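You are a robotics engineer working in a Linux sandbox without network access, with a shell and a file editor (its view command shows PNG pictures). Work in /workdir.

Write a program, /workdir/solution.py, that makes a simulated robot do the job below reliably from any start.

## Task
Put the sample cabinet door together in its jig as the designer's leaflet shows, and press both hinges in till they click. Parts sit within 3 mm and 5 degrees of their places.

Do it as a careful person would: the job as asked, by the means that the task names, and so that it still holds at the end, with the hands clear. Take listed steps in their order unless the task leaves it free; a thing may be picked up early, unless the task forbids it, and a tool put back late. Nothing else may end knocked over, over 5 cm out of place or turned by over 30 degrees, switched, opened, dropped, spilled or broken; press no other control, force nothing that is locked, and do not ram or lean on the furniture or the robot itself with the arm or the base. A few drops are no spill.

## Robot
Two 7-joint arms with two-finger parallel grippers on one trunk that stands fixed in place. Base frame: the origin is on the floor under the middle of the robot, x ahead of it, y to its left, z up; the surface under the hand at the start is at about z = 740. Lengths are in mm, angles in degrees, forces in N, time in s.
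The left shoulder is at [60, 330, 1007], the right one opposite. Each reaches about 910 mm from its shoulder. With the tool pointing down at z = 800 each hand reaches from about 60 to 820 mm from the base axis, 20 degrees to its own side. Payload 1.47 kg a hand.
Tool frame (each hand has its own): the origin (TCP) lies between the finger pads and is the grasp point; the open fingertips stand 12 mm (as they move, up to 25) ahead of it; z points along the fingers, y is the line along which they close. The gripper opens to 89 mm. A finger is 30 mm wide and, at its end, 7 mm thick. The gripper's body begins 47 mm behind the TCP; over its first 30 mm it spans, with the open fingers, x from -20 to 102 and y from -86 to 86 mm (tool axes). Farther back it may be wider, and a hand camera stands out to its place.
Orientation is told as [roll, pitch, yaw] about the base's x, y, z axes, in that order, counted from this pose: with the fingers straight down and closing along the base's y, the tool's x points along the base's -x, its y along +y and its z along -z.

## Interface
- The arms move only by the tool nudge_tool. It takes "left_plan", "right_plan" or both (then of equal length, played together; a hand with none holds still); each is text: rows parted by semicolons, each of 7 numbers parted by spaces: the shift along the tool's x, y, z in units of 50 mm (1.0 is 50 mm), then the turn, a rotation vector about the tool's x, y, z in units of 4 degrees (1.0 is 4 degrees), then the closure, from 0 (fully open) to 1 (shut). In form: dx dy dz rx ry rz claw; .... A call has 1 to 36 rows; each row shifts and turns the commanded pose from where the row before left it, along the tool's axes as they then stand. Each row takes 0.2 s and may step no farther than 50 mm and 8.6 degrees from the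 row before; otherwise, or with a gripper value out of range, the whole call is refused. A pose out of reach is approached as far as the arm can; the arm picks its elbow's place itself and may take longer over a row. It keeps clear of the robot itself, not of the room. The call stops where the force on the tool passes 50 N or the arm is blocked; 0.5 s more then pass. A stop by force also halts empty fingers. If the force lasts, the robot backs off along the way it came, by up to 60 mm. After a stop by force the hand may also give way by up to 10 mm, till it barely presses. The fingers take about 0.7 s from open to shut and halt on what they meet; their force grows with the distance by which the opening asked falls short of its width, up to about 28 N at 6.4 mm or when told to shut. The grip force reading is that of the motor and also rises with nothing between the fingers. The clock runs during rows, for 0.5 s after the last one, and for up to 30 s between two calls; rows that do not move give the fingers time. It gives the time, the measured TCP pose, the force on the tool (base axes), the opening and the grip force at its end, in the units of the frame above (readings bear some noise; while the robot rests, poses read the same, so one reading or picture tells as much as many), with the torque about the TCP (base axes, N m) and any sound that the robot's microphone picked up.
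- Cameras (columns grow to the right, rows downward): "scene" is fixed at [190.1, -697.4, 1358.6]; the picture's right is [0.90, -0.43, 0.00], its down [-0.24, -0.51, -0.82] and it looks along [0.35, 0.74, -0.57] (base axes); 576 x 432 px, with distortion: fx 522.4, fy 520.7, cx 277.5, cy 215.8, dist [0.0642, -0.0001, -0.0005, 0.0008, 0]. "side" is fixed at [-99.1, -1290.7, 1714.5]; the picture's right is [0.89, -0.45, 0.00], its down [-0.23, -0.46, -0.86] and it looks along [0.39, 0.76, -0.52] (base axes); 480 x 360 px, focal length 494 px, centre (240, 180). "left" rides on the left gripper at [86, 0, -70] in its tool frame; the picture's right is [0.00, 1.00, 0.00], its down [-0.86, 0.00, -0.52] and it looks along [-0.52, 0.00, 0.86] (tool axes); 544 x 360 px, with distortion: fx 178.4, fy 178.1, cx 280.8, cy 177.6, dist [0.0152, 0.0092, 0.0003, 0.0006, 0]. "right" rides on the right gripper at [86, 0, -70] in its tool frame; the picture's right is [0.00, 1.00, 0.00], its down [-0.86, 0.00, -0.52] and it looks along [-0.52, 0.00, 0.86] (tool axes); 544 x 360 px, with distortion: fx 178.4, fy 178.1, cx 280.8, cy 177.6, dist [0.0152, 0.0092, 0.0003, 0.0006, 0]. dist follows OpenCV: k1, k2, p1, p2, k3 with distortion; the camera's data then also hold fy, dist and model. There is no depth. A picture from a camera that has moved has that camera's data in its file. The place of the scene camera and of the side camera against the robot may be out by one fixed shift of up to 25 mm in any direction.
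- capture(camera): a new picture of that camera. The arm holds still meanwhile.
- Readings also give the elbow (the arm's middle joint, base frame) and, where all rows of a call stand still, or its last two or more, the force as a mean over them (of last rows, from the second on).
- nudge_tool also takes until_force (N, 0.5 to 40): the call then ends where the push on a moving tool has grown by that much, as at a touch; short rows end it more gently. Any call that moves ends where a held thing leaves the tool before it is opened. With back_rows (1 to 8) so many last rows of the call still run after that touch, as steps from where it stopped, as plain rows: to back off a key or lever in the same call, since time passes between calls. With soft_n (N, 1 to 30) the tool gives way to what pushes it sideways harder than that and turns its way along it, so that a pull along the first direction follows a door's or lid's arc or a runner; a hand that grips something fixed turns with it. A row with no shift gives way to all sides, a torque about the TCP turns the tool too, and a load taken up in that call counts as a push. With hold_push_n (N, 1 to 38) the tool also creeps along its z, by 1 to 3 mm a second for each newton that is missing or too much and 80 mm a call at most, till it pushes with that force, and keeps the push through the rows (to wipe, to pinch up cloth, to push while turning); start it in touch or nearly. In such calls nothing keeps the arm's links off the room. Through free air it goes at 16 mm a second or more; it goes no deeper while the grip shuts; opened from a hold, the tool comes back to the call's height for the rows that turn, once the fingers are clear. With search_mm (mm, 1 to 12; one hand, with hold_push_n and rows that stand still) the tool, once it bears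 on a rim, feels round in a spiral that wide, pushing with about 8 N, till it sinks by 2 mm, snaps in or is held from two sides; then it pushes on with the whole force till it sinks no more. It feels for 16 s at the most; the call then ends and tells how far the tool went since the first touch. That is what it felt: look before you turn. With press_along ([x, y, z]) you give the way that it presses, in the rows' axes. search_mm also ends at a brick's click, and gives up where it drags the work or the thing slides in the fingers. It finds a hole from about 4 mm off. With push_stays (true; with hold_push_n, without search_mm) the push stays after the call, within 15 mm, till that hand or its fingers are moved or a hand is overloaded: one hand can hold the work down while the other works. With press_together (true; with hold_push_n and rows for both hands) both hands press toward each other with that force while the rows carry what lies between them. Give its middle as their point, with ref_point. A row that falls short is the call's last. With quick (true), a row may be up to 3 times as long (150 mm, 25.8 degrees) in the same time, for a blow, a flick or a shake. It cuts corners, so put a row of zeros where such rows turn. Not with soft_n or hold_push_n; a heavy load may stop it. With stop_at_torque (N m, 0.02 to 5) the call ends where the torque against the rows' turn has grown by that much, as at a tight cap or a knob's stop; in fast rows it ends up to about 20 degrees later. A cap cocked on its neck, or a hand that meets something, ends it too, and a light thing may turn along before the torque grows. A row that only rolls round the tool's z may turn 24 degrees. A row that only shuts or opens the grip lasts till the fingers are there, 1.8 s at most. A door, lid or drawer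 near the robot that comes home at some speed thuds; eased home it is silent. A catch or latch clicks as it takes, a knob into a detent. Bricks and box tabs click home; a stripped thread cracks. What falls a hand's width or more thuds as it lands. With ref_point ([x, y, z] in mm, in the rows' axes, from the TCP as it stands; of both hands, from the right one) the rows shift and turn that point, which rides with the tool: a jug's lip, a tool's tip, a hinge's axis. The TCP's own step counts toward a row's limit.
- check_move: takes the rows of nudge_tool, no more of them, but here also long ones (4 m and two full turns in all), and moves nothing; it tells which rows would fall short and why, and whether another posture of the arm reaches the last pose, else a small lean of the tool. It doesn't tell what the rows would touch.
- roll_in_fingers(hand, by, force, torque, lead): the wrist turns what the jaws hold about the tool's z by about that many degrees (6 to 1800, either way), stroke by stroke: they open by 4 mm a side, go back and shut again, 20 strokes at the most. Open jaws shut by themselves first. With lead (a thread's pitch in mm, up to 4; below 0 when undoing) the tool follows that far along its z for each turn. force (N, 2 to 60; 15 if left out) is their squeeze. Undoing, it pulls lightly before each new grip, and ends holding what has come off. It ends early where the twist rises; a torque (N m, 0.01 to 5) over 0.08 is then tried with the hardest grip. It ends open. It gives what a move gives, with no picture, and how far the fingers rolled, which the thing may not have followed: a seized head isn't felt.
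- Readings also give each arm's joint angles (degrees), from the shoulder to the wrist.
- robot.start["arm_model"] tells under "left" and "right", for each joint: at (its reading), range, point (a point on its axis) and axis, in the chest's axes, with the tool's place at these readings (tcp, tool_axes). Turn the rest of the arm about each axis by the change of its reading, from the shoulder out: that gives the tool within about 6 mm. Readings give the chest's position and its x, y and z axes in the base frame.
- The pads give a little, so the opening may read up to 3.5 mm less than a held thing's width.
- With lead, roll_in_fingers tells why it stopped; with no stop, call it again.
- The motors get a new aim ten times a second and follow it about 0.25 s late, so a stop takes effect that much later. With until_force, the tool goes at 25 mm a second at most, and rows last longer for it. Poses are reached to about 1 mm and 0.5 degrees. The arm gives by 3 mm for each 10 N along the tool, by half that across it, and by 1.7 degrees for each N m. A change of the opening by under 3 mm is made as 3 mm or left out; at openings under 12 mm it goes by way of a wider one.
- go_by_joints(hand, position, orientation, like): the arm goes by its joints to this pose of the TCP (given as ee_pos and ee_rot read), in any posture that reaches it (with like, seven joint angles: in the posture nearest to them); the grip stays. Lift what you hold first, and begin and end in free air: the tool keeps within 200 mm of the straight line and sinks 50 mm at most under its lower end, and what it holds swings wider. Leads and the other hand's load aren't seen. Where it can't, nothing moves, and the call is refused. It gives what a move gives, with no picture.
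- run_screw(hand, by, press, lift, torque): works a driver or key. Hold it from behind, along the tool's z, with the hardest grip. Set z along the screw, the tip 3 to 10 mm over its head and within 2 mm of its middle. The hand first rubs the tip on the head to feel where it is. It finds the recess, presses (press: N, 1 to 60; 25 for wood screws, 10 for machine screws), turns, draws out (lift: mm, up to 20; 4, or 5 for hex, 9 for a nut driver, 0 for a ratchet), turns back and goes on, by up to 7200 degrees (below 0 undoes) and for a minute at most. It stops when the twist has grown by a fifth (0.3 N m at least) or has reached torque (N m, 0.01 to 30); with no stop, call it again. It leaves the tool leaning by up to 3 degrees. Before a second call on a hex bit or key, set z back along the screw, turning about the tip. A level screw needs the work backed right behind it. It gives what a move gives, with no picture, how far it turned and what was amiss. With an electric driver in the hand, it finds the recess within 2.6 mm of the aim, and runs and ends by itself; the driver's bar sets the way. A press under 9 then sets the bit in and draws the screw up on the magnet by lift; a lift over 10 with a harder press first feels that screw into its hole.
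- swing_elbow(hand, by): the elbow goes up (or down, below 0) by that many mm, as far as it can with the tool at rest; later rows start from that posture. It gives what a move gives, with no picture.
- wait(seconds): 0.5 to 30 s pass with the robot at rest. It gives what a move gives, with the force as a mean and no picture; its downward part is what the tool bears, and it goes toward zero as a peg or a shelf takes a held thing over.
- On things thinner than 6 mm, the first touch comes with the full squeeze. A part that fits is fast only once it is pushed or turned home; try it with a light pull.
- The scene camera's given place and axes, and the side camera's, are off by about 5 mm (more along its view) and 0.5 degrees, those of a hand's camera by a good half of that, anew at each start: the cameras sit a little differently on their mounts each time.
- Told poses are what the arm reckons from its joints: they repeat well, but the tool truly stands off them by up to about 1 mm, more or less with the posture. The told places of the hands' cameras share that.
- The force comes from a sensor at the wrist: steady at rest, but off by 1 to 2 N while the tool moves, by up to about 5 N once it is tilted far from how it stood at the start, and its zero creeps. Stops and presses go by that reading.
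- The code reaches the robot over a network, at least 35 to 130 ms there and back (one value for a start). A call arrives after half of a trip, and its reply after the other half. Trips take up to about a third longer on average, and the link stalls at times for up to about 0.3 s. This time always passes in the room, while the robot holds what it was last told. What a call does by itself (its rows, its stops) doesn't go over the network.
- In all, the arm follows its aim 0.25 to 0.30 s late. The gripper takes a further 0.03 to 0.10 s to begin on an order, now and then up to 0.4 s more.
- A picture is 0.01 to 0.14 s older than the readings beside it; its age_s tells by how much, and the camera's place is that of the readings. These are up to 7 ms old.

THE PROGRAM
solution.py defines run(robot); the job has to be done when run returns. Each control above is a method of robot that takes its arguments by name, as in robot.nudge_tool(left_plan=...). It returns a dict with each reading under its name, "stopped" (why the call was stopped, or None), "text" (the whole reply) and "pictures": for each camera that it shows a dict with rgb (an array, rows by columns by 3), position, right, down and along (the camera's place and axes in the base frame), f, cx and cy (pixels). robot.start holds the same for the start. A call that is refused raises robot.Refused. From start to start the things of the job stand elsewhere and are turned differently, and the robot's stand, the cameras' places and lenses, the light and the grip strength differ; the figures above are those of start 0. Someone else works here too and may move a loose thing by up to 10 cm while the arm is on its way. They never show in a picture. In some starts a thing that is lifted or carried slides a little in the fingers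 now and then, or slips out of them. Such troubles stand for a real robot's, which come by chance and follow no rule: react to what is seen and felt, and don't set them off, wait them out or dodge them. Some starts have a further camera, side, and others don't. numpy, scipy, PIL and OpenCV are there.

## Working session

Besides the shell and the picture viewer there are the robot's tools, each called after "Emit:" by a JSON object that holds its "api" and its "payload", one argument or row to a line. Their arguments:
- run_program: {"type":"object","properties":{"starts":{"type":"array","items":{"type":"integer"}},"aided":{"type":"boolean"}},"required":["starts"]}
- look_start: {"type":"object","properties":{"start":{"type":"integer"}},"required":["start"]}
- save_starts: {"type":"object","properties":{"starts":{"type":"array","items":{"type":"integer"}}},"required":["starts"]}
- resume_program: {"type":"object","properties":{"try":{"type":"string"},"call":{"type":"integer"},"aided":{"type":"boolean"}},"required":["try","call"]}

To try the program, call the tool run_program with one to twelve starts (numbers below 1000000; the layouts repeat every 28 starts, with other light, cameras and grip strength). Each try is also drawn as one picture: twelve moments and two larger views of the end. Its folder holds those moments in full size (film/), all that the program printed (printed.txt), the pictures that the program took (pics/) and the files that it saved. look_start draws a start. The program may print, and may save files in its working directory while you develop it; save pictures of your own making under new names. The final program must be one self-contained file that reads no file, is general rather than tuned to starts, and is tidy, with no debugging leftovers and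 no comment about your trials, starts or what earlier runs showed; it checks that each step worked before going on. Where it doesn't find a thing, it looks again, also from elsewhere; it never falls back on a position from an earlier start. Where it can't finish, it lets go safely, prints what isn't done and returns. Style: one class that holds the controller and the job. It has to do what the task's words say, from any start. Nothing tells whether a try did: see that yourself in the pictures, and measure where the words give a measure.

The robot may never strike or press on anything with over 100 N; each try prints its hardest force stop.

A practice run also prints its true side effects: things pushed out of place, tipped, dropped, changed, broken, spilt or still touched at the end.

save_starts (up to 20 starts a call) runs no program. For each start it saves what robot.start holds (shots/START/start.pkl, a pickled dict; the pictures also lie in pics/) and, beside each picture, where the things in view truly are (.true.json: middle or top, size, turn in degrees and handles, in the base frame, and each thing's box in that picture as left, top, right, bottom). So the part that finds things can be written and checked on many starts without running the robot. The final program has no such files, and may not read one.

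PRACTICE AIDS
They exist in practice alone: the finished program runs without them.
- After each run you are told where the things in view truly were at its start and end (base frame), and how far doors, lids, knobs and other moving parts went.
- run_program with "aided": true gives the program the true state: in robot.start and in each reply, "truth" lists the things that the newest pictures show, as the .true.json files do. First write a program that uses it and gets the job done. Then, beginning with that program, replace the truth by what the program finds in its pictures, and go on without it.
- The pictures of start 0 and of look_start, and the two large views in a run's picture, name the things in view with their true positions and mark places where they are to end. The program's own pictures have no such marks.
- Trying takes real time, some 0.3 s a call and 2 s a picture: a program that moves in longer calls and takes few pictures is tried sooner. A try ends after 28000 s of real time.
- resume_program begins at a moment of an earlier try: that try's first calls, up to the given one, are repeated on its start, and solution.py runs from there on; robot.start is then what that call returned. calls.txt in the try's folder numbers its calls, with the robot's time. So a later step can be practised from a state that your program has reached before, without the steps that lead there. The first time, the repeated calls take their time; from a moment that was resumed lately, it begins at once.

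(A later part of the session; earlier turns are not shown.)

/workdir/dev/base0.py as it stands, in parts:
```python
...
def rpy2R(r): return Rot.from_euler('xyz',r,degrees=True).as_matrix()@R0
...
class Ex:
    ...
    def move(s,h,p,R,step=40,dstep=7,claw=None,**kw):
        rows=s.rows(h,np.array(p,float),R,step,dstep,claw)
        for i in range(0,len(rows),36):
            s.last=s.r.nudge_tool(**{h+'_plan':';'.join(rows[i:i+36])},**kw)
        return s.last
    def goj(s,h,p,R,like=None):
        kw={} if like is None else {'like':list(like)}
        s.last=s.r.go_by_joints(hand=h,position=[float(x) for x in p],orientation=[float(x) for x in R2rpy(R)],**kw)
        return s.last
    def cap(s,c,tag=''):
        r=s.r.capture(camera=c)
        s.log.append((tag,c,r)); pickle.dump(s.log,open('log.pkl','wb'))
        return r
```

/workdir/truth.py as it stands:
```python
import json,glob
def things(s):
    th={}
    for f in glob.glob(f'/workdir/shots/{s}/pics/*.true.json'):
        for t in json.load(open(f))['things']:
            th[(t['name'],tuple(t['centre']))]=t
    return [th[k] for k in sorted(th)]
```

View /workdir/runs/003_start0/film.png

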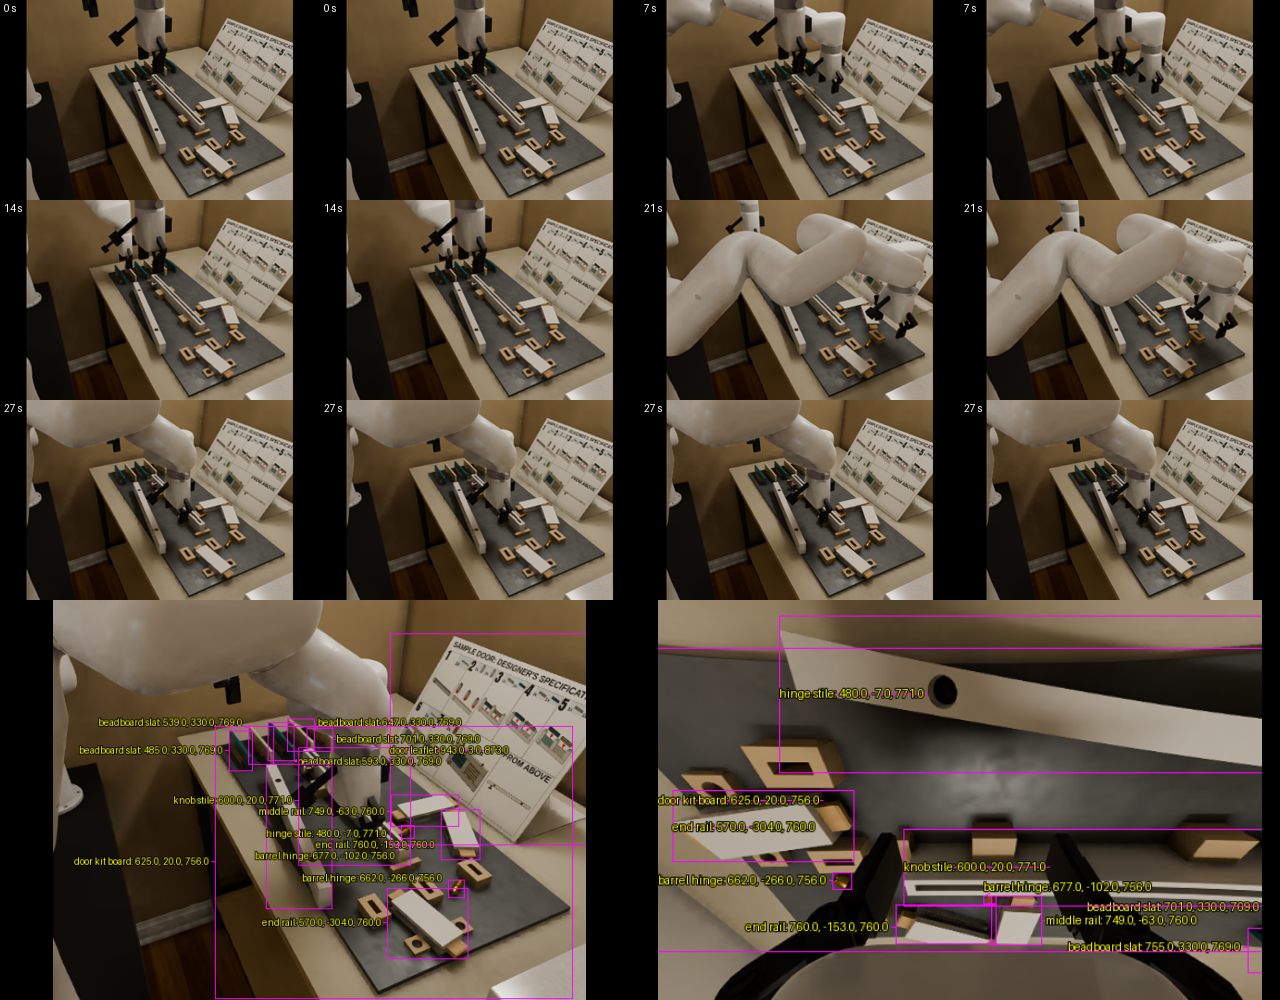

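```bash
cd /workdir/runs/003_start0; ls . pics film | head -70; cut -c1-250 calls.txt | head -30
```

```text
.:
calls.txt
film
film.png
log.pkl
pics
printed.txt
solution.py

film:
00_0s.png
01_0s.png
02_7s.png
03_7s.png
04_14s.png
05_14s.png
06_21s.png
07_21s.png
08_27s.png
09_27s.png
10_27s.png
11_27s.png

pics:
000_left.json
000_left.png
000_right.json
000_right.png
000_scene.json
000_scene.png
000_side.json
000_side.png
002_left.json
002_left.png
004_left.json
004_left.png
007_left.json
007_left.png
009_left.json
009_left.png
011_left.json
011_left.png
014_left.json
014_left.png
017_right.json
017_right.png
020_right.json
020_right.png
022_right.json
022_right.png
024_right.json
024_right.png
026_right.json
026_right.png
029_right.json
029_right.png
1 2.2 s nudge_tool
2 2.4 s capture
3 4.6 s nudge_tool
4 4.8 s capture
5 7.0 s nudge_tool
6 7.2 s capture
7 8.4 s nudge_tool
8 8.5 s capture
9 11.6 s nudge_tool
10 11.7 s capture
11 13.8 s nudge_tool
12 13.9 s capture
13 15.8 s nudge_tool
14 18.1 s nudge_tool
15 18.2 s capture
16 20.5 s nudge_tool
17 20.6 s capture
18 22.5 s nudge_tool
19 22.6 s capture
20 23.5 s nudge_tool
21 23.6 s capture
22 24.9 s nudge_tool
23 25.1 s capture
24 26.7 s nudge_tool
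25 26.9 s capture
```

```bash
cd /workdir; cat > mont.py <<'E'
import cv2,numpy as np,sys
def mont(files,out,cols=2,scale=1.6,gamma=0.75):
    ims=[]
    for f in files:
        im=cv2.imread(f) if isinstance(f,str) else f
        im=cv2.resize(im,None,fx=scale,fy=scale,interpolation=cv2.INTER_CUBIC)
        im=(255*(im/255.)**gamma).astype(np.uint8)
        if isinstance(f,str): cv2.putText(im,f.split('/')[-1][:-4],(5,18),0,0.6,(0,255,255),2)
        ims.append(im)
    H=max(i.shape[0] for i in ims); W=max(i.shape[1] for i in ims)
    rows=(len(ims)+cols-1)//cols
    M=np.zeros((rows*H,cols*W,3),np.uint8)
    for i,im in enumerate(ims): M[i//cols*H:i//cols*H+im.shape[0],i%cols*W:i%cols*W+im.shape[1]]=im
    cv2.imwrite(out,M)
if __name__=='__main__':
    mont(sys.argv[3:],'/workdir/v/a.png',int(sys.argv[1]),float(sys.argv[2]))
E
cd runs/003_start0/pics; python3 /workdir/mont.py 2 1.6 004_left.png 007_left.png 011_left.png 017_right.png 020_right.png 024_right.png
```

```text
(no output)
```

View /workdir/v/a.png

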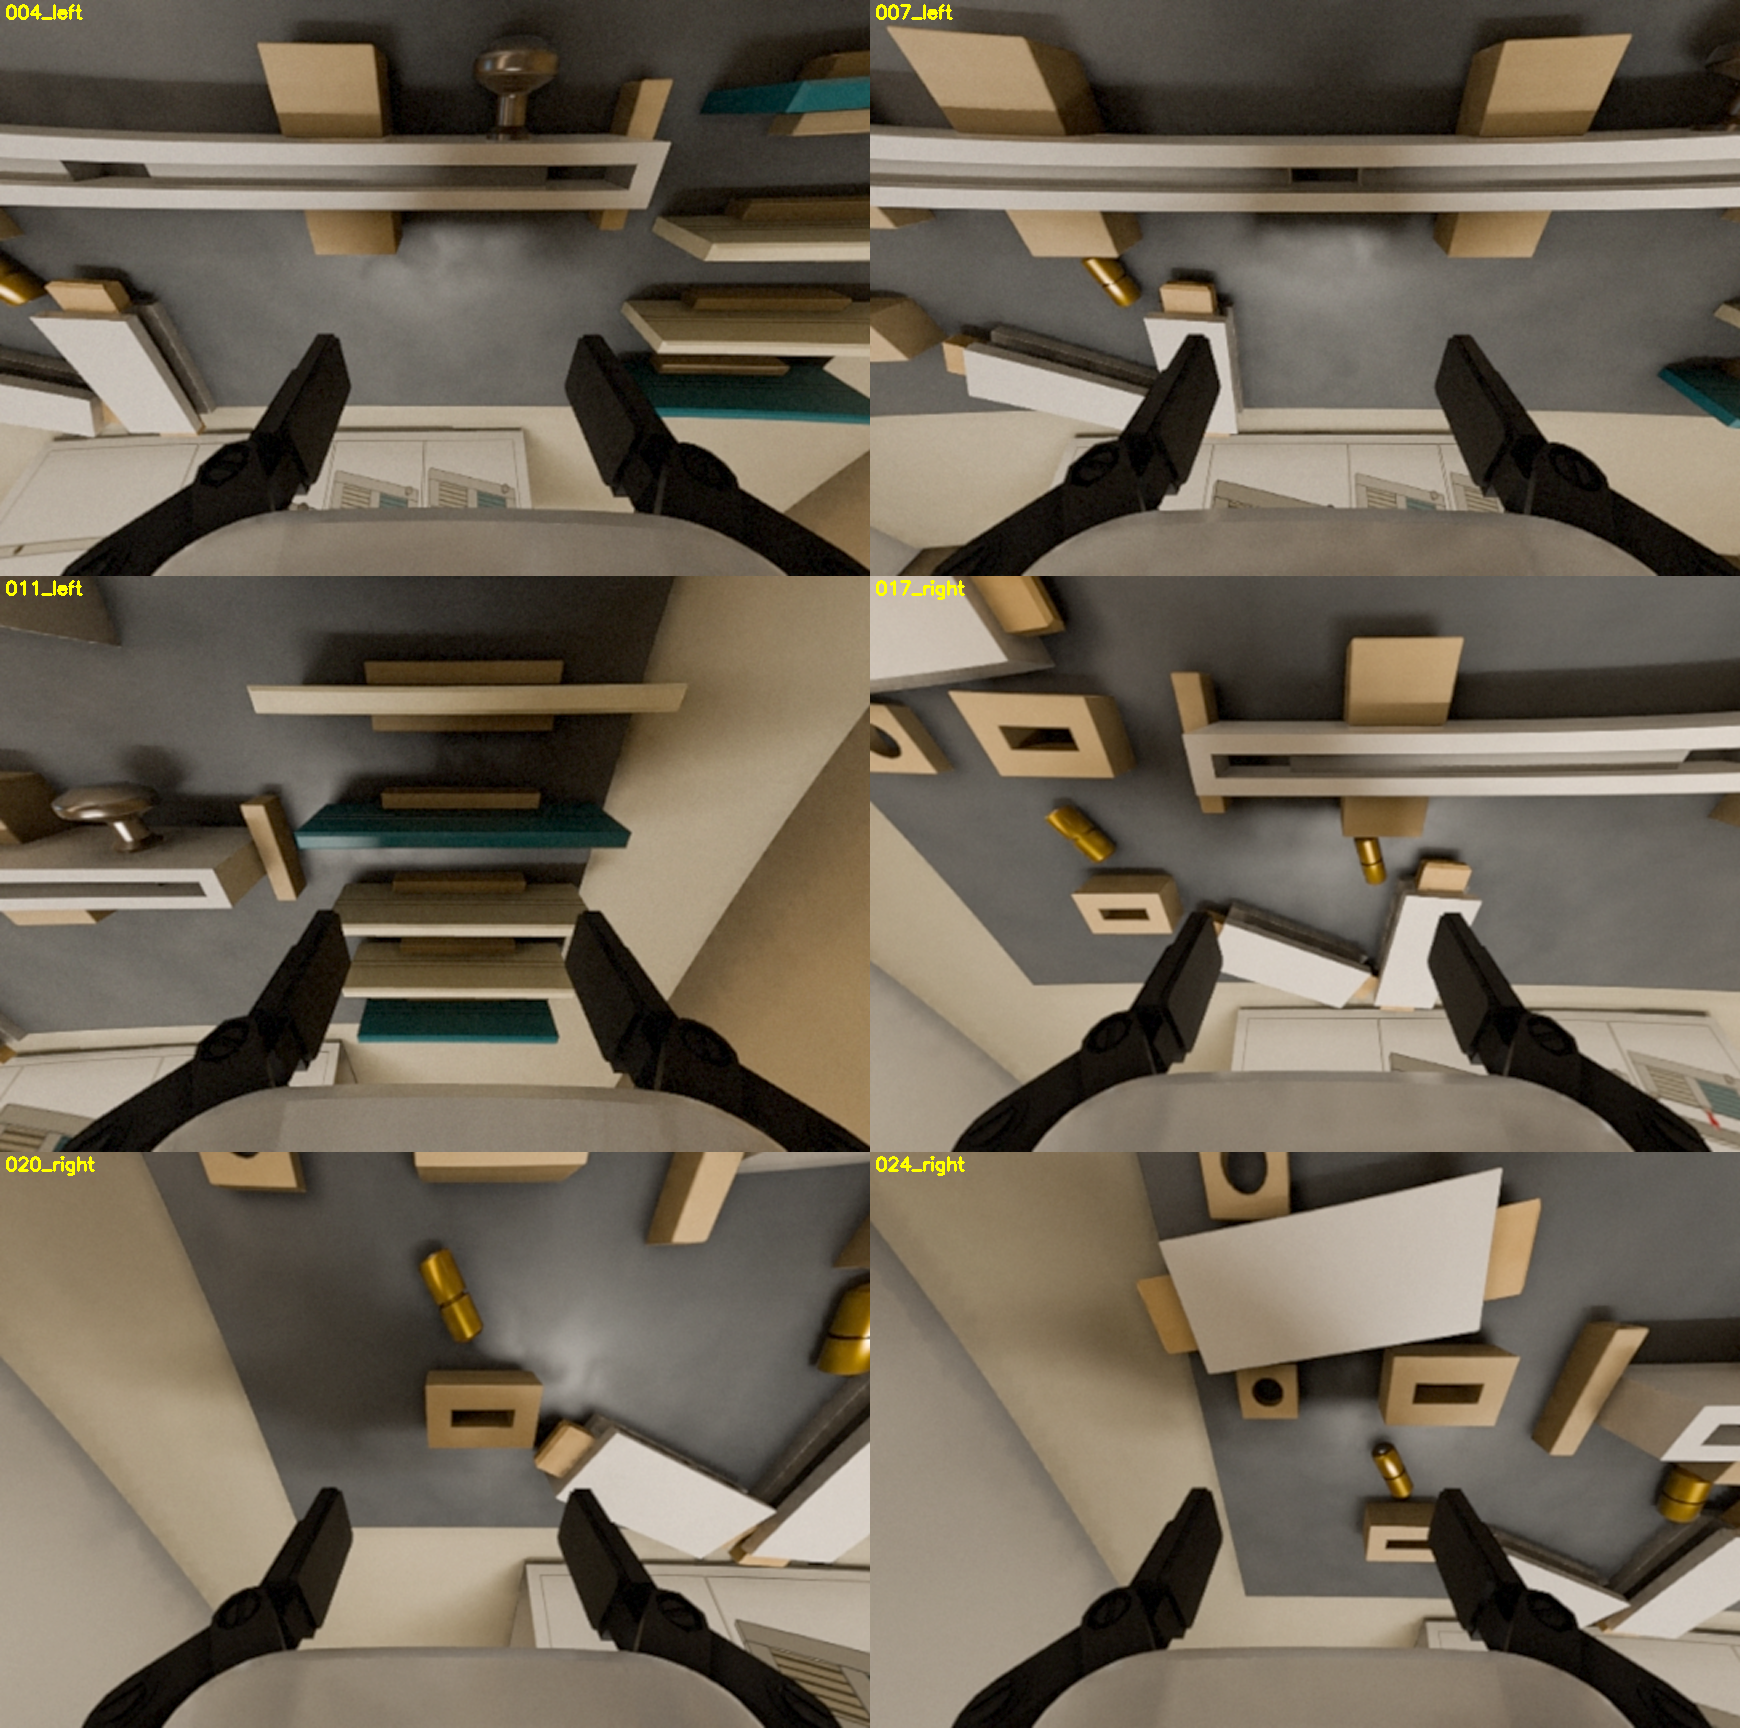

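```bash
cd /workdir; cat > geo.py <<'E'
import numpy as np, cv2, pickle, json
class Cam:
    def __init__(s,p):
        s.p=np.array(p['position'],float); 
        R=np.array([p['right'],p['down'],p['along']],float)
        U,_,V=np.linalg.svd(R); s.R=U@V
        s.K=np.array([[p['f'],0,p['cx']],[0,p.get('fy',p['f']),p['cy']],[0,0,1.]]); s.d=np.array(p.get('dist',[0]*5),float)
        s.rgb=p.get('rgb')
    def proj(s,P):
        P=np.asarray(P,float); X=(P.reshape(-1,3)-s.p)@s.R.T
        x=X[:,0]/X[:,2]; y=X[:,1]/X[:,2]; r2=x*x+y*y; k1,k2,p1,p2,k3=s.d
        f=1+k1*r2+k2*r2**2+k3*r2**3
        u=x*f+2*p1*x*y+p2*(r2+2*x*x); v=y*f+p1*(r2+2*y*y)+2*p2*x*y
        return np.stack([u*s.K[0,0]+s.K[0,2],v*s.K[1,1]+s.K[1,2]],-1).reshape(P.shape[:-1]+(2,))
    def ray(s,uv):
        n=cv2.undistortPointsIter(np.array(uv,float).reshape(-1,1,2),s.K,s.d,None,None,(3,50,1e-9)).reshape(-1,2)
        d=np.c_[n,np.ones(len(n))]@s.R
        return d/np.linalg.norm(d,axis=1)[:,None]
    def onz(s,uv,z):
        d=s.ray(uv); return s.p+d*((z-s.p[2])/d[:,2])[:,None]
    def plane(s,o,a,b,ra,rb,res):
        A,B=np.meshgrid(np.arange(*ra,res),np.arange(*rb,res))
        P=np.array(o)+A[...,None]*np.array(a)+B[...,None]*np.array(b)
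        uv=s.proj(P).astype(np.float32)
        uv[((P-s.p)@s.R[2])<1]=-10
        return cv2.remap(s.rgb,uv[...,0],uv[...,1],cv2.INTER_CUBIC)
def load(f):
    p=json.load(open(f.replace('.png','.json'))); p['rgb']=cv2.imread(f)[...,::-1].copy(); return Cam(p)
def tri(cams,uvs):
    A=np.zeros((3,3));b=np.zeros(3)
    for c,uv in zip(cams,uvs):
        d=c.ray([uv])[0]; M=np.eye(3)-np.outer(d,d); A+=M;b+=M@c.p
    return np.linalg.solve(A,b)
E
python3 mont.py 2 1.8 shots/6/pics/000_side.png shots/3/pics/000_side.png shots/9/pics/000_right.png shots/9/pics/000_left.png
```

```text
(no output)
```

View /workdir/v/a.png

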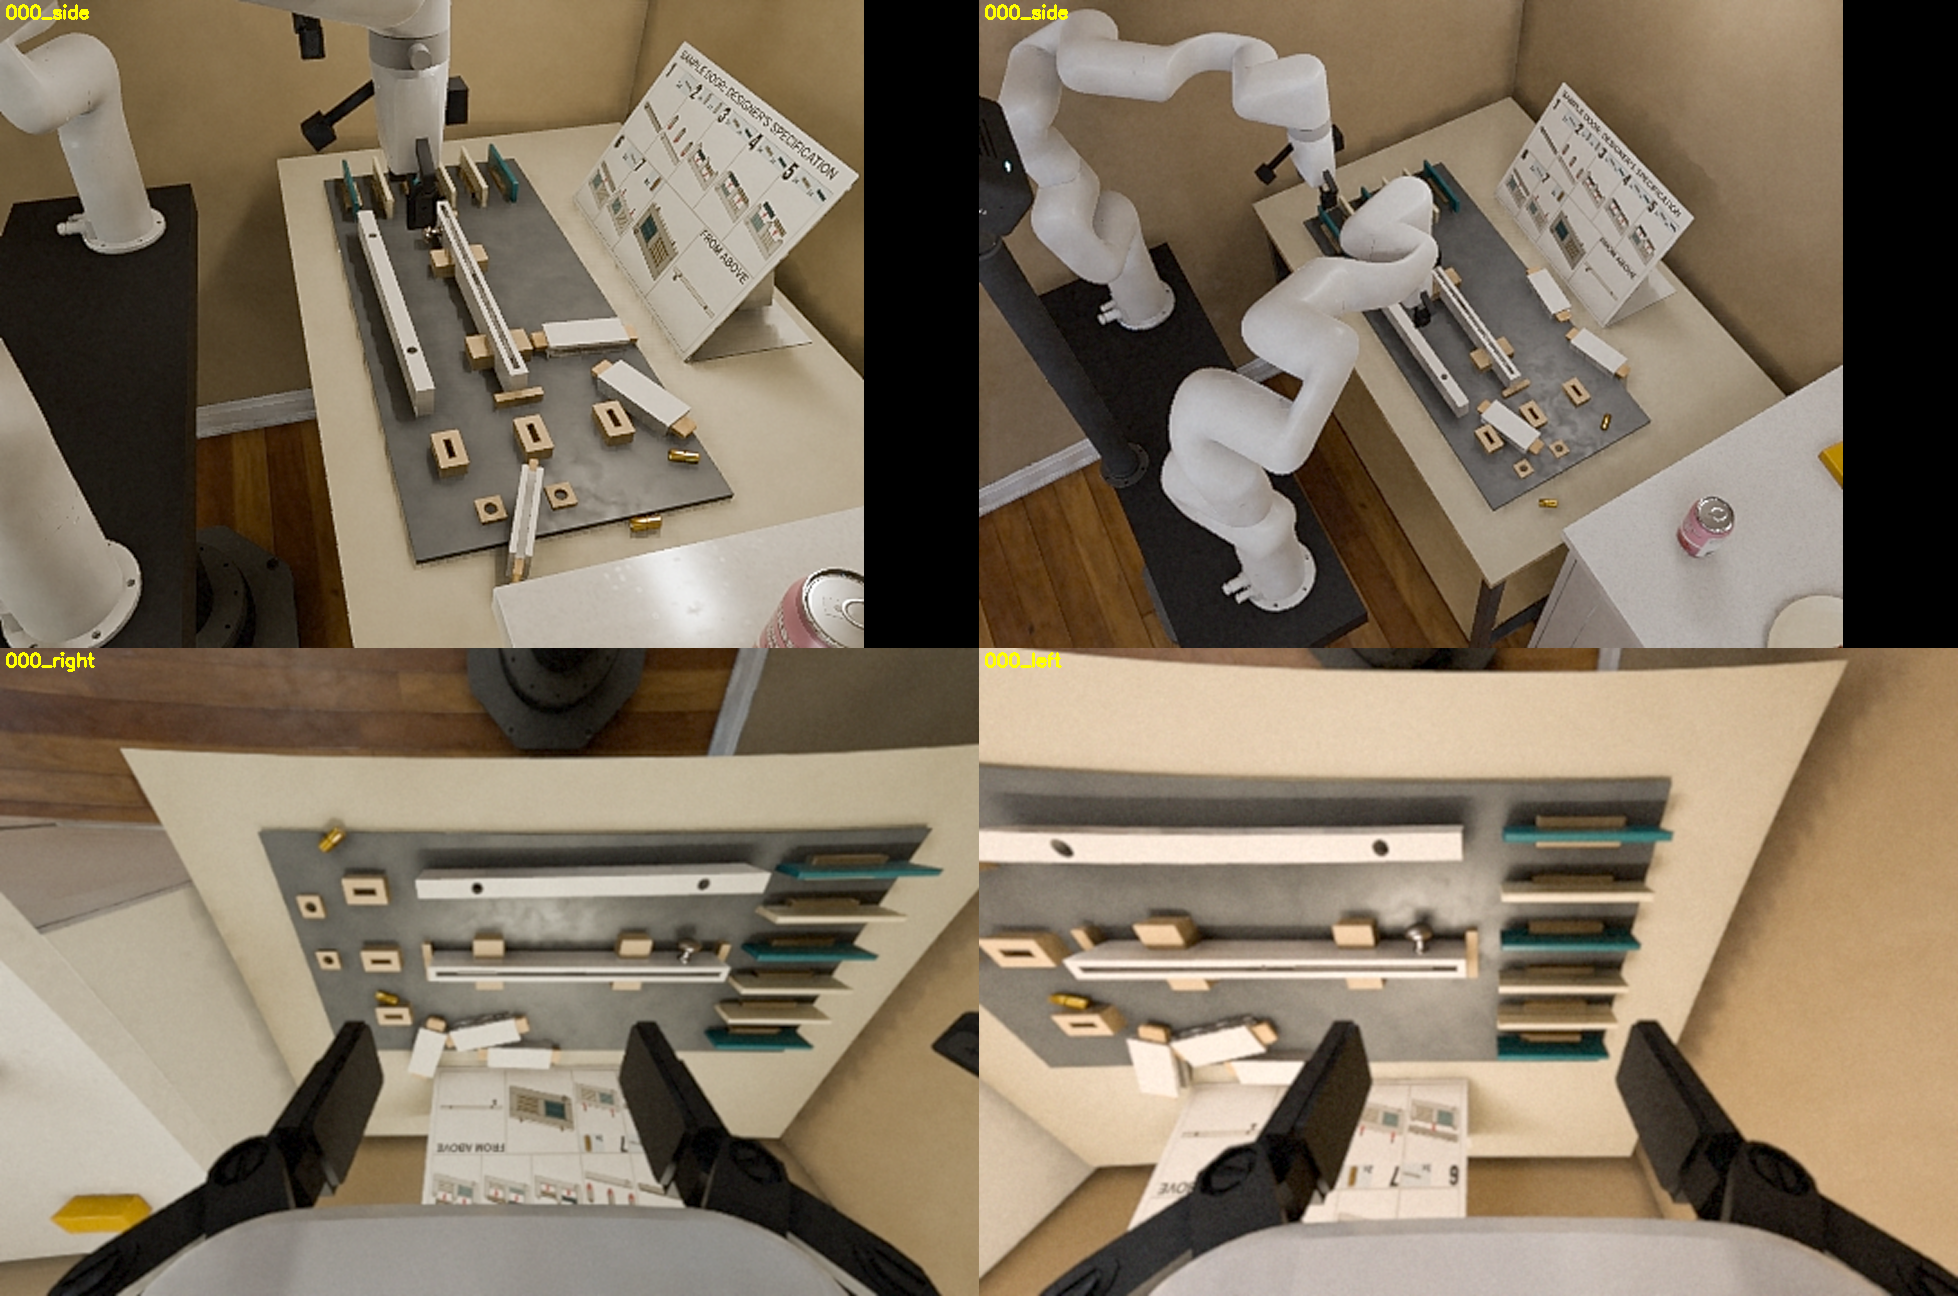

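```bash
cd /workdir; python3 -c "
from geo import *
np.set_printoptions(suppress=True,precision=1)
r=load('shots/9/pics/000_right.png'); l=load('shots/9/pics/000_left.png'); K=np.array([500,-30,0])
print('table',r.onz([(67.2,55.5)],740)-K,l.onz([(481.7,6.7),(362.8,281.7)],740)-K)
a=load('shots/6/pics/000_side.png'); b=load('shots/3/pics/000_side.png')
a.p-=[550,20,0]; b.p-=[600,-30,0]
def T(n,u,v): print(n,tri([a,b],[np.array(u)/1.8,(np.array(v)-[979,0])/1.8]))
T('leaf TL',(684,41),(1563,82)); T('leaf TR',(858,172),(1694,216)); T('leaf BR',(687,360),(1604,326)); T('leaf BL',(573,203),(1494,189))
T('cab corner',(494,590),(1563,526)); T('can top',(835,600),(1714,513)); T('table far corner',(626,122),(1508,97)); T('board c',(733,494),(1650,421))
print('wall/floor', r.onz([(708/1.8,(755-648)/1.8),(741/1.8,2)],0)-K)
for s in range(28):
    from truth import things
    for t in things(s):
        if t['name'] not in ('end rail','middle rail','barrel hinge','hinge stile','knob stile','beadboard slat','door kit board'):
            k=[x for x in things(s) if x['name']=='knob stile'][0]['centre']
            print(s,t['name'],np.array(t['centre'])-[k[0],k[1],0],t['size'],t['yaw'],t['foot_top_z'])
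"

```

```text
table [[-231.2 -498.8  740. ]] [[-232.6  499.6  740. ]
 [ 462.9  505.7  740. ]]
leaf TL [ 409.9  237.9 1023.1]
leaf TR [ 409.6 -174.5 1019.9]
leaf BR [ 261.4 -175.1  761.3]
leaf BL [281.4 266.7 737.3]
cab corner [-124.3 -527.7  950.9]
can top [  32.3 -640.6 1062.9]
table far corner [462.4 472.8 774.8]
board c [ 186.4 -403.   795.6]
wall/floor [[-257.6  500.7    0. ]
 [-472.   506.1    0. ]]
```

```bash
cd /workdir; cat > dev/kin0.py <<'E'
def skew(v):
    z=np.zeros(v.shape[:-1]); x,y,w=v[...,0],v[...,1],v[...,2]
    return np.stack([np.stack([z,-w,y],-1),np.stack([w,z,-x],-1),np.stack([-y,x,z],-1)],-2)
class Kin:
    def __init__(s,m,chest=(0,0,1007.)):
        s.at=np.array(m['at']); s.rng=np.array(m['range']); s.pt=np.array(m['point'])+chest
        s.ax=np.array(m['axis']); s.ax/=np.linalg.norm(s.ax,axis=1)[:,None]
        s.tcp=np.array(m['tcp'])+chest; U,_,V=np.linalg.svd(np.array(m['tool_axes']).T); s.Rt=U@V
        s.K=skew(s.ax); s.K2=s.K@s.K
    def fk(s,q):
        q=np.atleast_2d(q); a=np.radians(q-s.at); n=len(q)
        R=np.tile(np.eye(3),(n,1,1)); t=np.zeros((n,3)); P=[];A=[]
        for j in range(7):
            p=R@s.pt[j]+t; P.append(p); A.append(R@s.ax[j])
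            R=R@(np.eye(3)+np.sin(a[:,j])[:,None,None]*s.K[j]+(1-np.cos(a[:,j]))[:,None,None]*s.K2[j])
            t=p-R@s.pt[j]
        return R@s.tcp+t,R@s.Rt,np.stack(P,1),np.stack(A,1)
    def ik(s,p,R,q0,it=60):
        q=np.atleast_2d(np.array(q0,float)).copy()
        for i in range(it):
            tp,tR,P,A=s.fk(q)
            e=np.c_[(p-tp)/300,Rot.from_matrix(R@tR.transpose(0,2,1)).as_rotvec()]
            J=np.concatenate([np.cross(A,tp[:,None]-P)/300,A],2).transpose(0,2,1)
            d=(J.transpose(0,2,1)@np.linalg.solve(J@J.transpose(0,2,1)+1e-3*np.eye(6),e[...,None]))[...,0]
            d*=np.minimum(1,0.3/np.abs(d).max(1,keepdims=True).clip(1e-9))
            q=np.clip(q+np.degrees(d),s.rng[:,0]+3,s.rng[:,1]-3)
        return q,np.linalg.norm(e,axis=1)
E
cat > t1.py <<'E'
exec(open('dev/base0.py').read()); exec(open('dev/kin0.py').read())
from geo import *
from mont import mont
np.set_printoptions(suppress=True,precision=1,linewidth=150)
d=pickle.load(open('shots/0/start.pkl','rb'))
for h in ('left','right'):
    k=Kin(d['arm_model'][h]); p,R,P,A=k.fk(np.zeros(7)); print(h,p,R,P,A,sep='\n')
    for s in (3,7,15):
        e=pickle.load(open(f'shots/{s}/start.pkl','rb')); print(k.fk(e[h+'_joint angles'])[0]-e[h+'_ee_pos'],e[h+'_joint angles'])
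print(Kin(d['arm_model']['left']).fk([-111.1, 21.2, 115.6, 132.7, -23.0, 59.2, -161.7])[0::2])
ims=[]
for s,c in ((3,'side'),(6,'scene'),(0,'side'),(21,'scene')):
    e=pickle.load(open(f'shots/{s}/start.pkl','rb')); cam=Cam(e['pictures'][c]); im=cv2.resize(cam.rgb[...,::-1],None,fx=1.7,fy=1.7,interpolation=cv2.INTER_CUBIC)
    for h in ('left','right'):
        p,R,P,A=Kin(e['arm_model'][h]).fk(e[h+'_joint angles'])
        pts=np.r_[P[0],p]; uv=((cam.proj(pts)+.5)*1.7).astype(int)
        cv2.polylines(im,[uv],False,(0,0,255),1)
        for j in (1,3,5):
            u=((cam.proj(np.array([P[0,j]-100*A[0,j],P[0,j],P[0,j]+100*A[0,j]]))+.5)*1.7).astype(int)
            cv2.line(im,u[0],u[1],(255,0,0),1); cv2.line(im,u[1],u[2],(0,255,0),1)
    ims.append(im)
mont(ims,'v/a.png',2,1,0.9)
E
python3 t1.py
```

```text
left
[[ -41.   329.8 1889.3]]
[[[-1.  0.  0.]
  [-0. -1. -0.]
  [ 0. -0.  1.]]]
[[[  60.   330.  1007. ]
  [  60.   330.  1007. ]
  [  60.   330.  1300. ]
  [ 112.4  330.  1300. ]
  [  34.9  330.  1642.5]
  [  34.9  330.  1642.5]
  [ -41.1  329.9 1739.5]]]
[[[ 0.  0. -1.]
  [-0.  1.  0.]
  [-0.  0. -1.]
  [-0.  1.  0.]
  [-0.  0. -1.]
  [-0.  1.  0.]
  [-0.  0. -1.]]]
[[0.3 0.5 0. ]] [31.2, -17.3, -8.4, 122.1, -2.6, 75.0, -156.2]
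[[-0.2  0.6  0. ]] [-59.3, -37.3, 43.8, 127.4, 25.0, 82.2, 154.4]
[[-0.1  0.8  0.6]] [-27.1, -12.6, 5.5, 119.8, 1.2, 72.6, 157.9]
right
[[ -41.1 -329.9 1889.3]]
[[[-1. -0. -0.]
  [ 0. -1.  0.]
  [-0.  0.  1.]]]
[[[  60.  -330.  1007. ]
  [  60.  -330.  1007. ]
  [  60.  -330.  1300. ]
  [ 112.5 -330.  1300. ]
  [  35.  -330.  1642.4]
  [  35.  -330.  1642.4]
  [ -41.  -330.  1739.5]]]
[[[ 0.  0.  1.]
  [-0.  1.  0.]
  [-0.  0.  1.]
  [ 0.  1. -0.]
  [ 0.  0.  1.]
  [ 0.  1. -0.]
  [-0.  0.  1.]]]
[[-0.   0.2 -0.1]] [30.7, -4.5, -0.4, 114.8, -0.1, 69.7, -149.8]
[[-0.3  0.5  0.7]] [41.7, -7.6, -12.1, 110.4, -1.6, 77.0, -149.9]
[[ 0.1  0.2 -0. ]] [35.9, -9.4, 4.0, 109.4, 0.7, 80.0, -140.2]
(array([[467.8, 330. , 925.2]]), array([[[  60. ,  330. , 1007. ],
        [  60. ,  330. , 1007. ],
        [  21.8,  428.8, 1280.1],
        [  73.5,  426.2, 1288.4],
        [ 396.5,  351.5, 1172.5],
        [ 396.5,  351.5, 1172.5],
        [ 468.3,  328.4, 1075. ]]]))
```

View /workdir/v/a.png

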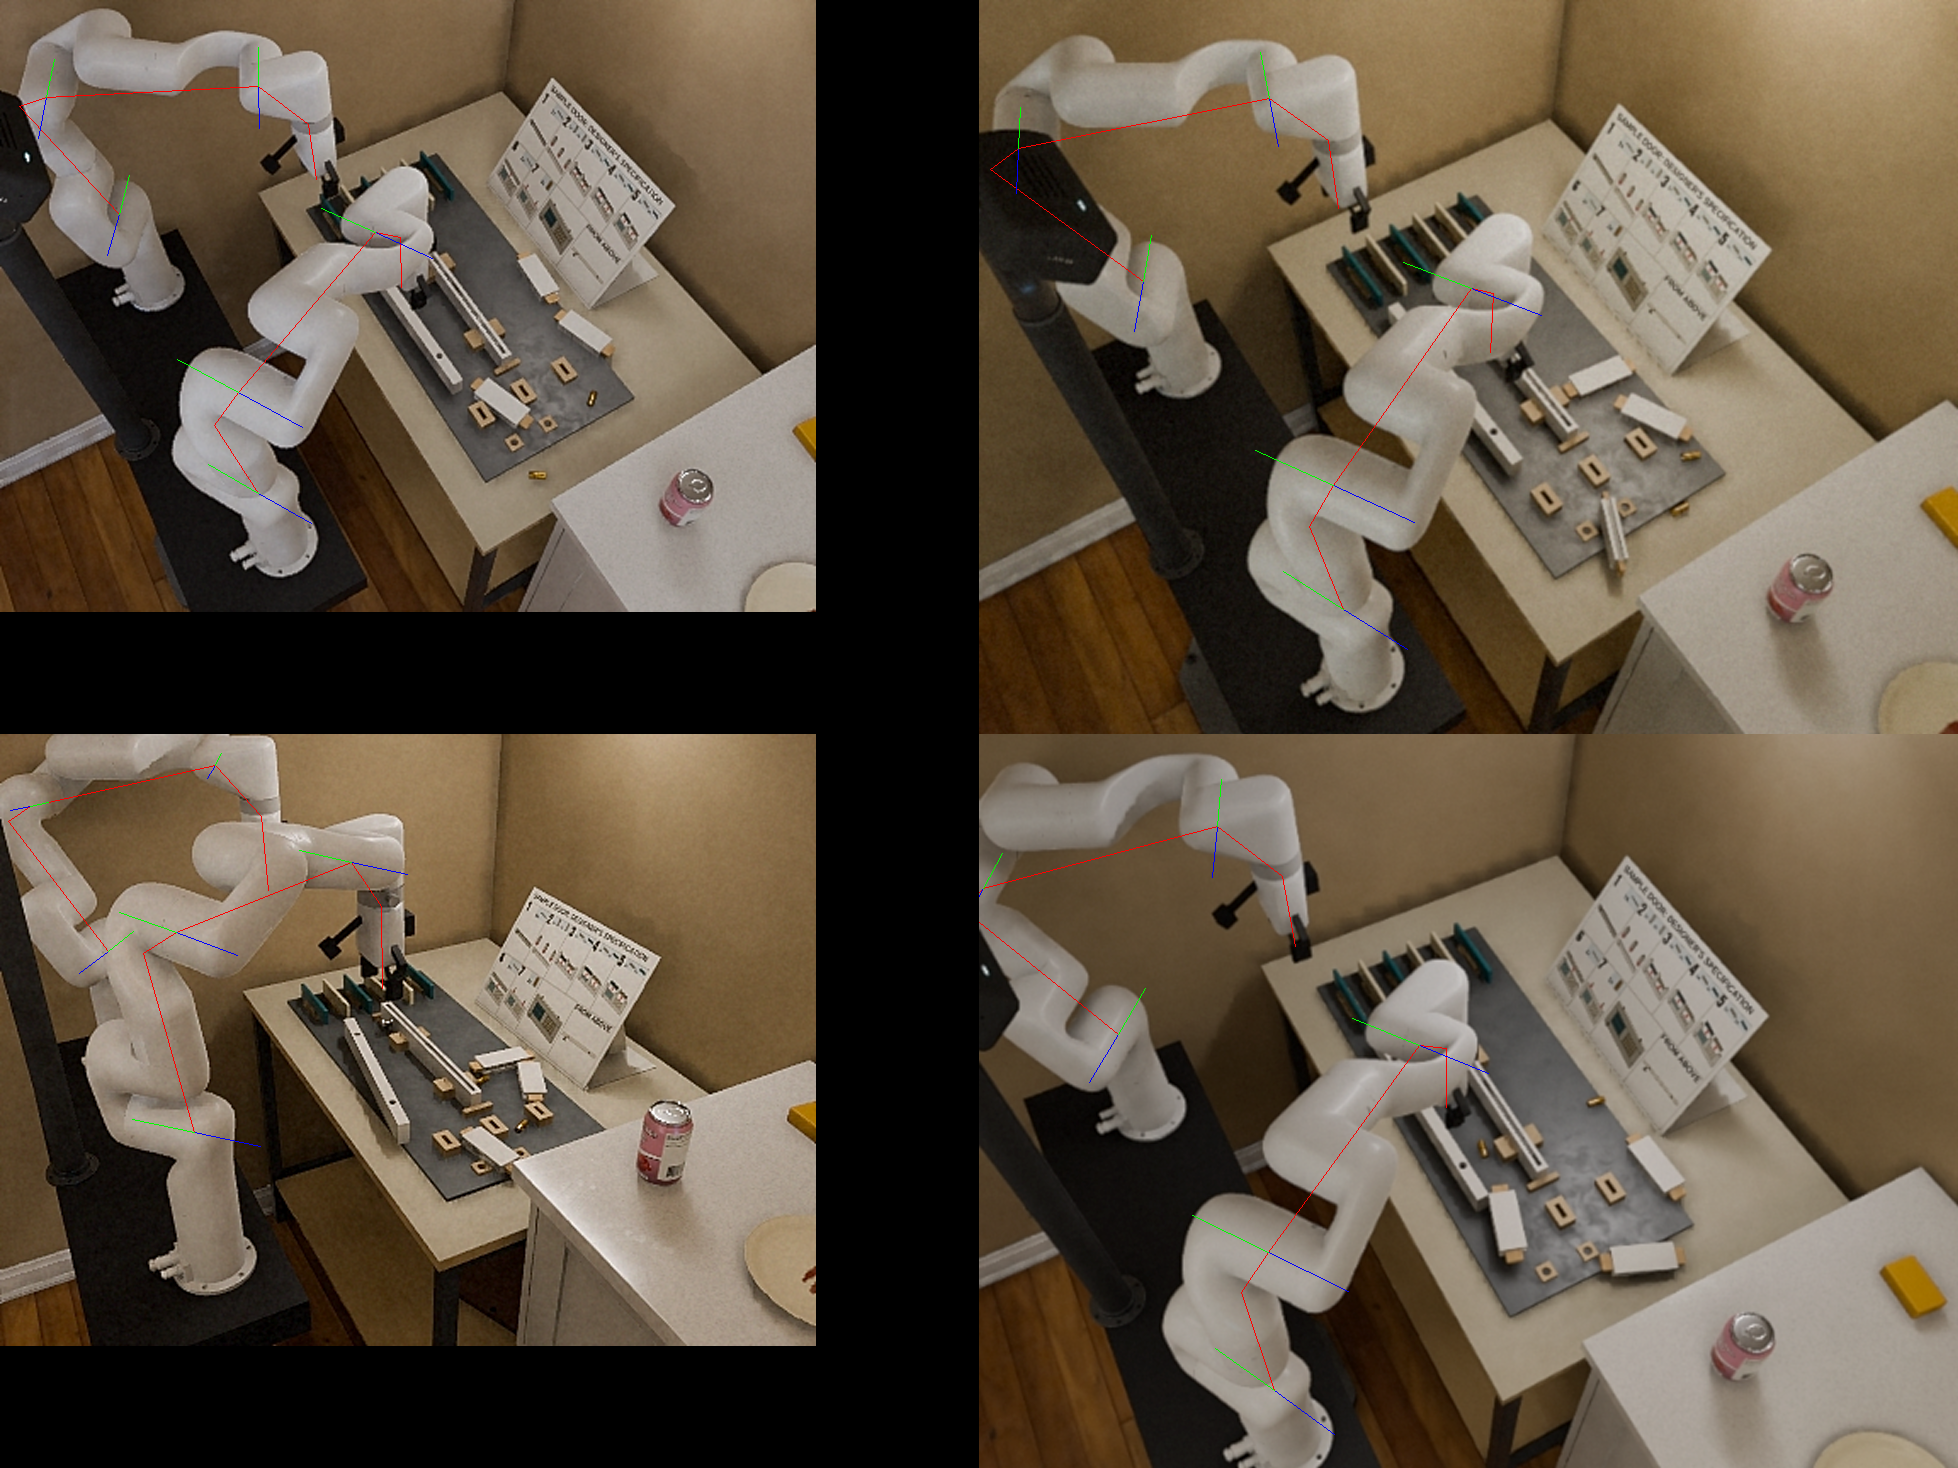

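```bash
cd /workdir; cat > dev/ex2.py <<'E'
def T4(R,p):
    T=np.eye(4); T[:3,:3]=R; T[:3,3]=p; return T
CAMP=np.array([86.,0,-70]); CAMR=np.array([[0,1,0],[-0.8552,0,-0.5183],[-0.5183,0,0.8552]]).T
def lookat(eye,target,down):
    a=np.array(target,float)-eye; a/=np.linalg.norm(a); r=np.cross(down,a); r/=np.linalg.norm(r); d=np.cross(a,r)
    R=np.c_[r,d,a]@CAMR.T
    U,_,V=np.linalg.svd(R); R=U@V
    return np.array(eye)-R@CAMP,R
class Ex2(Ex):
    def __init__(s,robot):
        super().__init__(robot); s.kin={h:Kin(robot.start['arm_model'][h]) for h in ('left','right')}
    def solve(s,h,p,R):
        k=s.kin[h]; sg=1 if h=='right' else -1; cur=np.array(s.last[h+'_joint angles'])
        w=np.array(p)-247*R[:,2]-k.pt[0]; az=np.degrees(np.arctan2(w[1],w[0]))*sg
        seeds=[[az,20,0,100,q5,q6,q7] for q5,q6 in ((0,50),(0,-30),(80,60),(-80,60)) for q7 in (-120,0,120)]+[cur]
        q,e=k.ik(p,R,seeds); ok=e<1e-3
        c=np.abs(q[:,2])*2+np.abs(q[:,4])*.5+np.abs(q-cur).sum(1)*.2+(np.abs(q[:,6])>165)*100+1e6*~ok
        i=c.argmin(); assert ok[i],'no ik'
        return q[i]
    def go(s,h,p,R):
        q=s.solve(h,np.array(p,float),R); t=s.last['t']
        try: r=s.goj(h,p,R,q)
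        except s.r.Refused as x:
            print('REFUSED',x,q.round()); raise
        print('go',h,np.round(p),q.round(),'->',r[h+'_joint angles'],r[h+'_ee_pos'],'dt %.1f'%(r['t']-t),r['stopped'],r['text'].split('chest axes')[1].split('\n')[1:])
        return r
    def grip(s,h,c):
        s.claw[h]=c; s.last=s.r.nudge_tool(**{h+'_plan':'0 0 0 0 0 0 %.3f'%c}); print('grip',c,s.last[h+'_opening'],s.last[h+'_finger_force'],s.last['t'])
E
cat dev/base0.py dev/kin0.py dev/ex2.py > solution.py; cat >> solution.py <<'E'
def run(robot):
    e=Ex2(robot)
    # hinge close-ups
    H=np.array([675,-348,756.])
    for eye,dn in (([0,0,75],[1,0,0]),):
        p,R=lookat(H+[0,0,95],H+[55,0,0],[1,0,0]); e.go('right',p+[0,0,60],R); e.move('right',p,R); e.cap('right','hinge top')
        e.move('right',p+[0,0,80],R)
    for c in (.2,.4,.6,.8,.9,.4):
        e.grip('right',c)
    R=rpy2R([0,0,1+180]); P=np.array([714,-24,777.])
    e.go('right',P+[0,0,100],R)
    r=e.move('right',P,R,step=20); print(r['text'])
    e.grip('right',1)
    e.move('right',P+[0,0,100],R); e.cap('right','held')
    e.go('right',[520,-60,950],rpy2R([0,0,180]))
    C=np.array([530,-60,933.])
    p,R=lookat(C+[0,170,0],C+[0,0,0],[0,0,-1]); e.go('left',p+[0,0,100],R); e.move('left',p,R); e.cap('left','side1')
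    for yaw in (135,90,45,0):
        e.go('right',[520,-60,950],rpy2R([0,0,yaw])); e.cap('left','yaw%d'%yaw); e.cap('scene')
E
```

```text
(no output)
```

Emit:
{"api": "run_program", "payload": {
  "starts": [20]
}}

```text
start 20: the program crashed; ended at 13 s after 10 calls; force stops 0; side effects: none; picture: runs/004_start20/film.png
truly, at the start (base frame, mm): end rail middle [696.0, -110.0, 760.0], turned 152.0 degrees; middle rail middle [437.0, -188.0, 758.0], turned 175.0 degrees; end rail middle [724.0, -24.0, 760.0], turned -89.0 degrees; beadboard slat middle [485.0, 330.0, 769.0], turned -90.0 degrees; beadboard slat middle [593.0, 330.0, 769.0], turned -90.0 degrees; beadboard slat middle [755.0, 330.0, 769.0], turned -90.0 degrees; beadboard slat middle [539.0, 330.0, 769.0], turned -90.0 degrees; beadboard slat middle [647.0, 330.0, 769.0], turned -90.0 degrees; beadboard slat middle [701.0, 330.0, 769.0], turned -90.0 degrees; hinge stile middle [495.0, 20.0, 771.0], turned -89.0 degrees; barrel hinge middle [543.0, -173.0, 756.0], turned 109.0 degrees; barrel hinge middle [675.0, -348.0, 756.0], turned 21.0 degrees; knob stile middle [600.0, 20.0, 771.0], turned -90.0 degrees; door kit board middle [625.0, 20.0, 756.0], turned -90.0 degrees
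truly, at the end (base frame, mm): end rail middle [696.0, -110.0, 760.0], turned 152.0 degrees; middle rail middle [437.0, -188.0, 758.0], turned 175.0 degrees; end rail middle [724.0, -24.0, 760.0], turned -89.0 degrees; beadboard slat middle [485.0, 330.0, 769.0], turned -90.0 degrees; beadboard slat middle [593.0, 330.0, 769.0], turned -90.0 degrees; beadboard slat middle [755.0, 330.0, 769.0], turned -90.0 degrees; beadboard slat middle [539.0, 330.0, 769.0], turned -90.0 degrees; beadboard slat middle [647.0, 330.0, 769.0], turned -90.0 degrees; beadboard slat middle [701.0, 330.0, 769.0], turned -90.0 degrees; hinge stile middle [495.0, 20.0, 771.0], turned -89.0 degrees; barrel hinge middle [543.0, -173.0, 756.0], turned 109.0 degrees; barrel hinge middle [675.0, -348.0, 756.0], turned 21.0 degrees; door kit board middle [625.0, 20.0, 756.0], turned -90.0 degrees; knob stile middle [600.0, 20.0, 771.0], turned -90.0 degrees; door leaflet middle [957.0, 36.0, 873.0], turned -90.0 degrees
go right [ 760. -348.  839.] [ -16.   63.   35.   46.  -31.   78. -171.] -> [-15.8, 64.1, 36.3, 45.5, -32.9, 79.1, -170.3] [759.4, -347.0, 839.2] dt 2.9 None []
grip 0.2 70.8 0.0 7.0
grip 0.4 52.8 0.0 8.0
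grip 0.6 36.1 0.0 9.1
grip 0.8 18.0 0.1 10.2
grip 0.9 7.9 0.0 11.2
grip 0.4 52.8 0.0 12.5
Traceback (most recent call last):
  File "solution.py", line 100, in run
    e.go('right',P+[0,0,100],R)
    ~~~~^^^^^^^^^^^^^^^^^^^^^^^
  File "solution.py", line 82, in go
    q=s.solve(h,np.array(p,float),R); t=s.last['t']
  File "solution.py", line 79, in solve
    i=c.argmin(); assert ok[i],'no ik'
                         ~~^^^
AssertionError: no ik
```

```bash
cd /workdir; cat dev/base0.py dev/kin0.py dev/ex2.py > solution.py; cat >> solution.py <<'E'
def run(robot):
    e=Ex2(robot)
    H=np.array([675,-348,756.])
    p,R=lookat(H+[-40,0,95],H+[15,0,0],[1,0,0]); e.go('right',p+[0,0,60],R); e.move('right',p,R); e.cap('right','hinge top')
    e.move('right',p+[0,0,80],R)
    e.grip('right',.3)
    Ry=lambda a:Rot.from_euler('y',a,degrees=True).as_matrix()
    Rz=lambda a:Rot.from_euler('z',a,degrees=True).as_matrix()
    R=Rz(1)@Ry(-30)@rpy2R([0,0,180]); P=np.array([700,-24.4,779.])
    e.go('right',P+[-40,0,90],R)
    e.move('right',P+[0,0,40],R)
    r=e.move('right',P,R,step=10,until_force=5); print(r['stopped'],r['right_ee_pos'])
    e.grip('right',1)
    e.move('right',P+[0,0,40],R); e.move('right',P+[-40,0,100],R); e.cap('right','held')
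    C=np.array([560,-60,900.])
    off=R.T@(P-[724,-24,760])
    def put(Ro): 
        Rt=Ro@Rz(-1)@R; e.go('right',C+Rt@off,Rt)
    put(Rz(0))
    p,Rl=lookat(C+[0,170,0],C+[0,0,0],[0,0,-1]); e.go('left',p+[0,0,100],Rl); e.move('left',p,Rl); e.cap('left','side1')
    for yaw in (45,90):
        put(Rz(yaw)); e.cap('left','yaw%d'%yaw); e.cap('scene')
    put(Rz(90)@Ry(90)); e.cap('left','up'); e.cap('right','up'); e.cap('scene')
    put(Rz(180)@Ry(90)); e.cap('left','up');e.cap('scene')
    put(Ry(90)); e.cap('left','up'); e.cap('scene')
E
```

```text
(no output)
```

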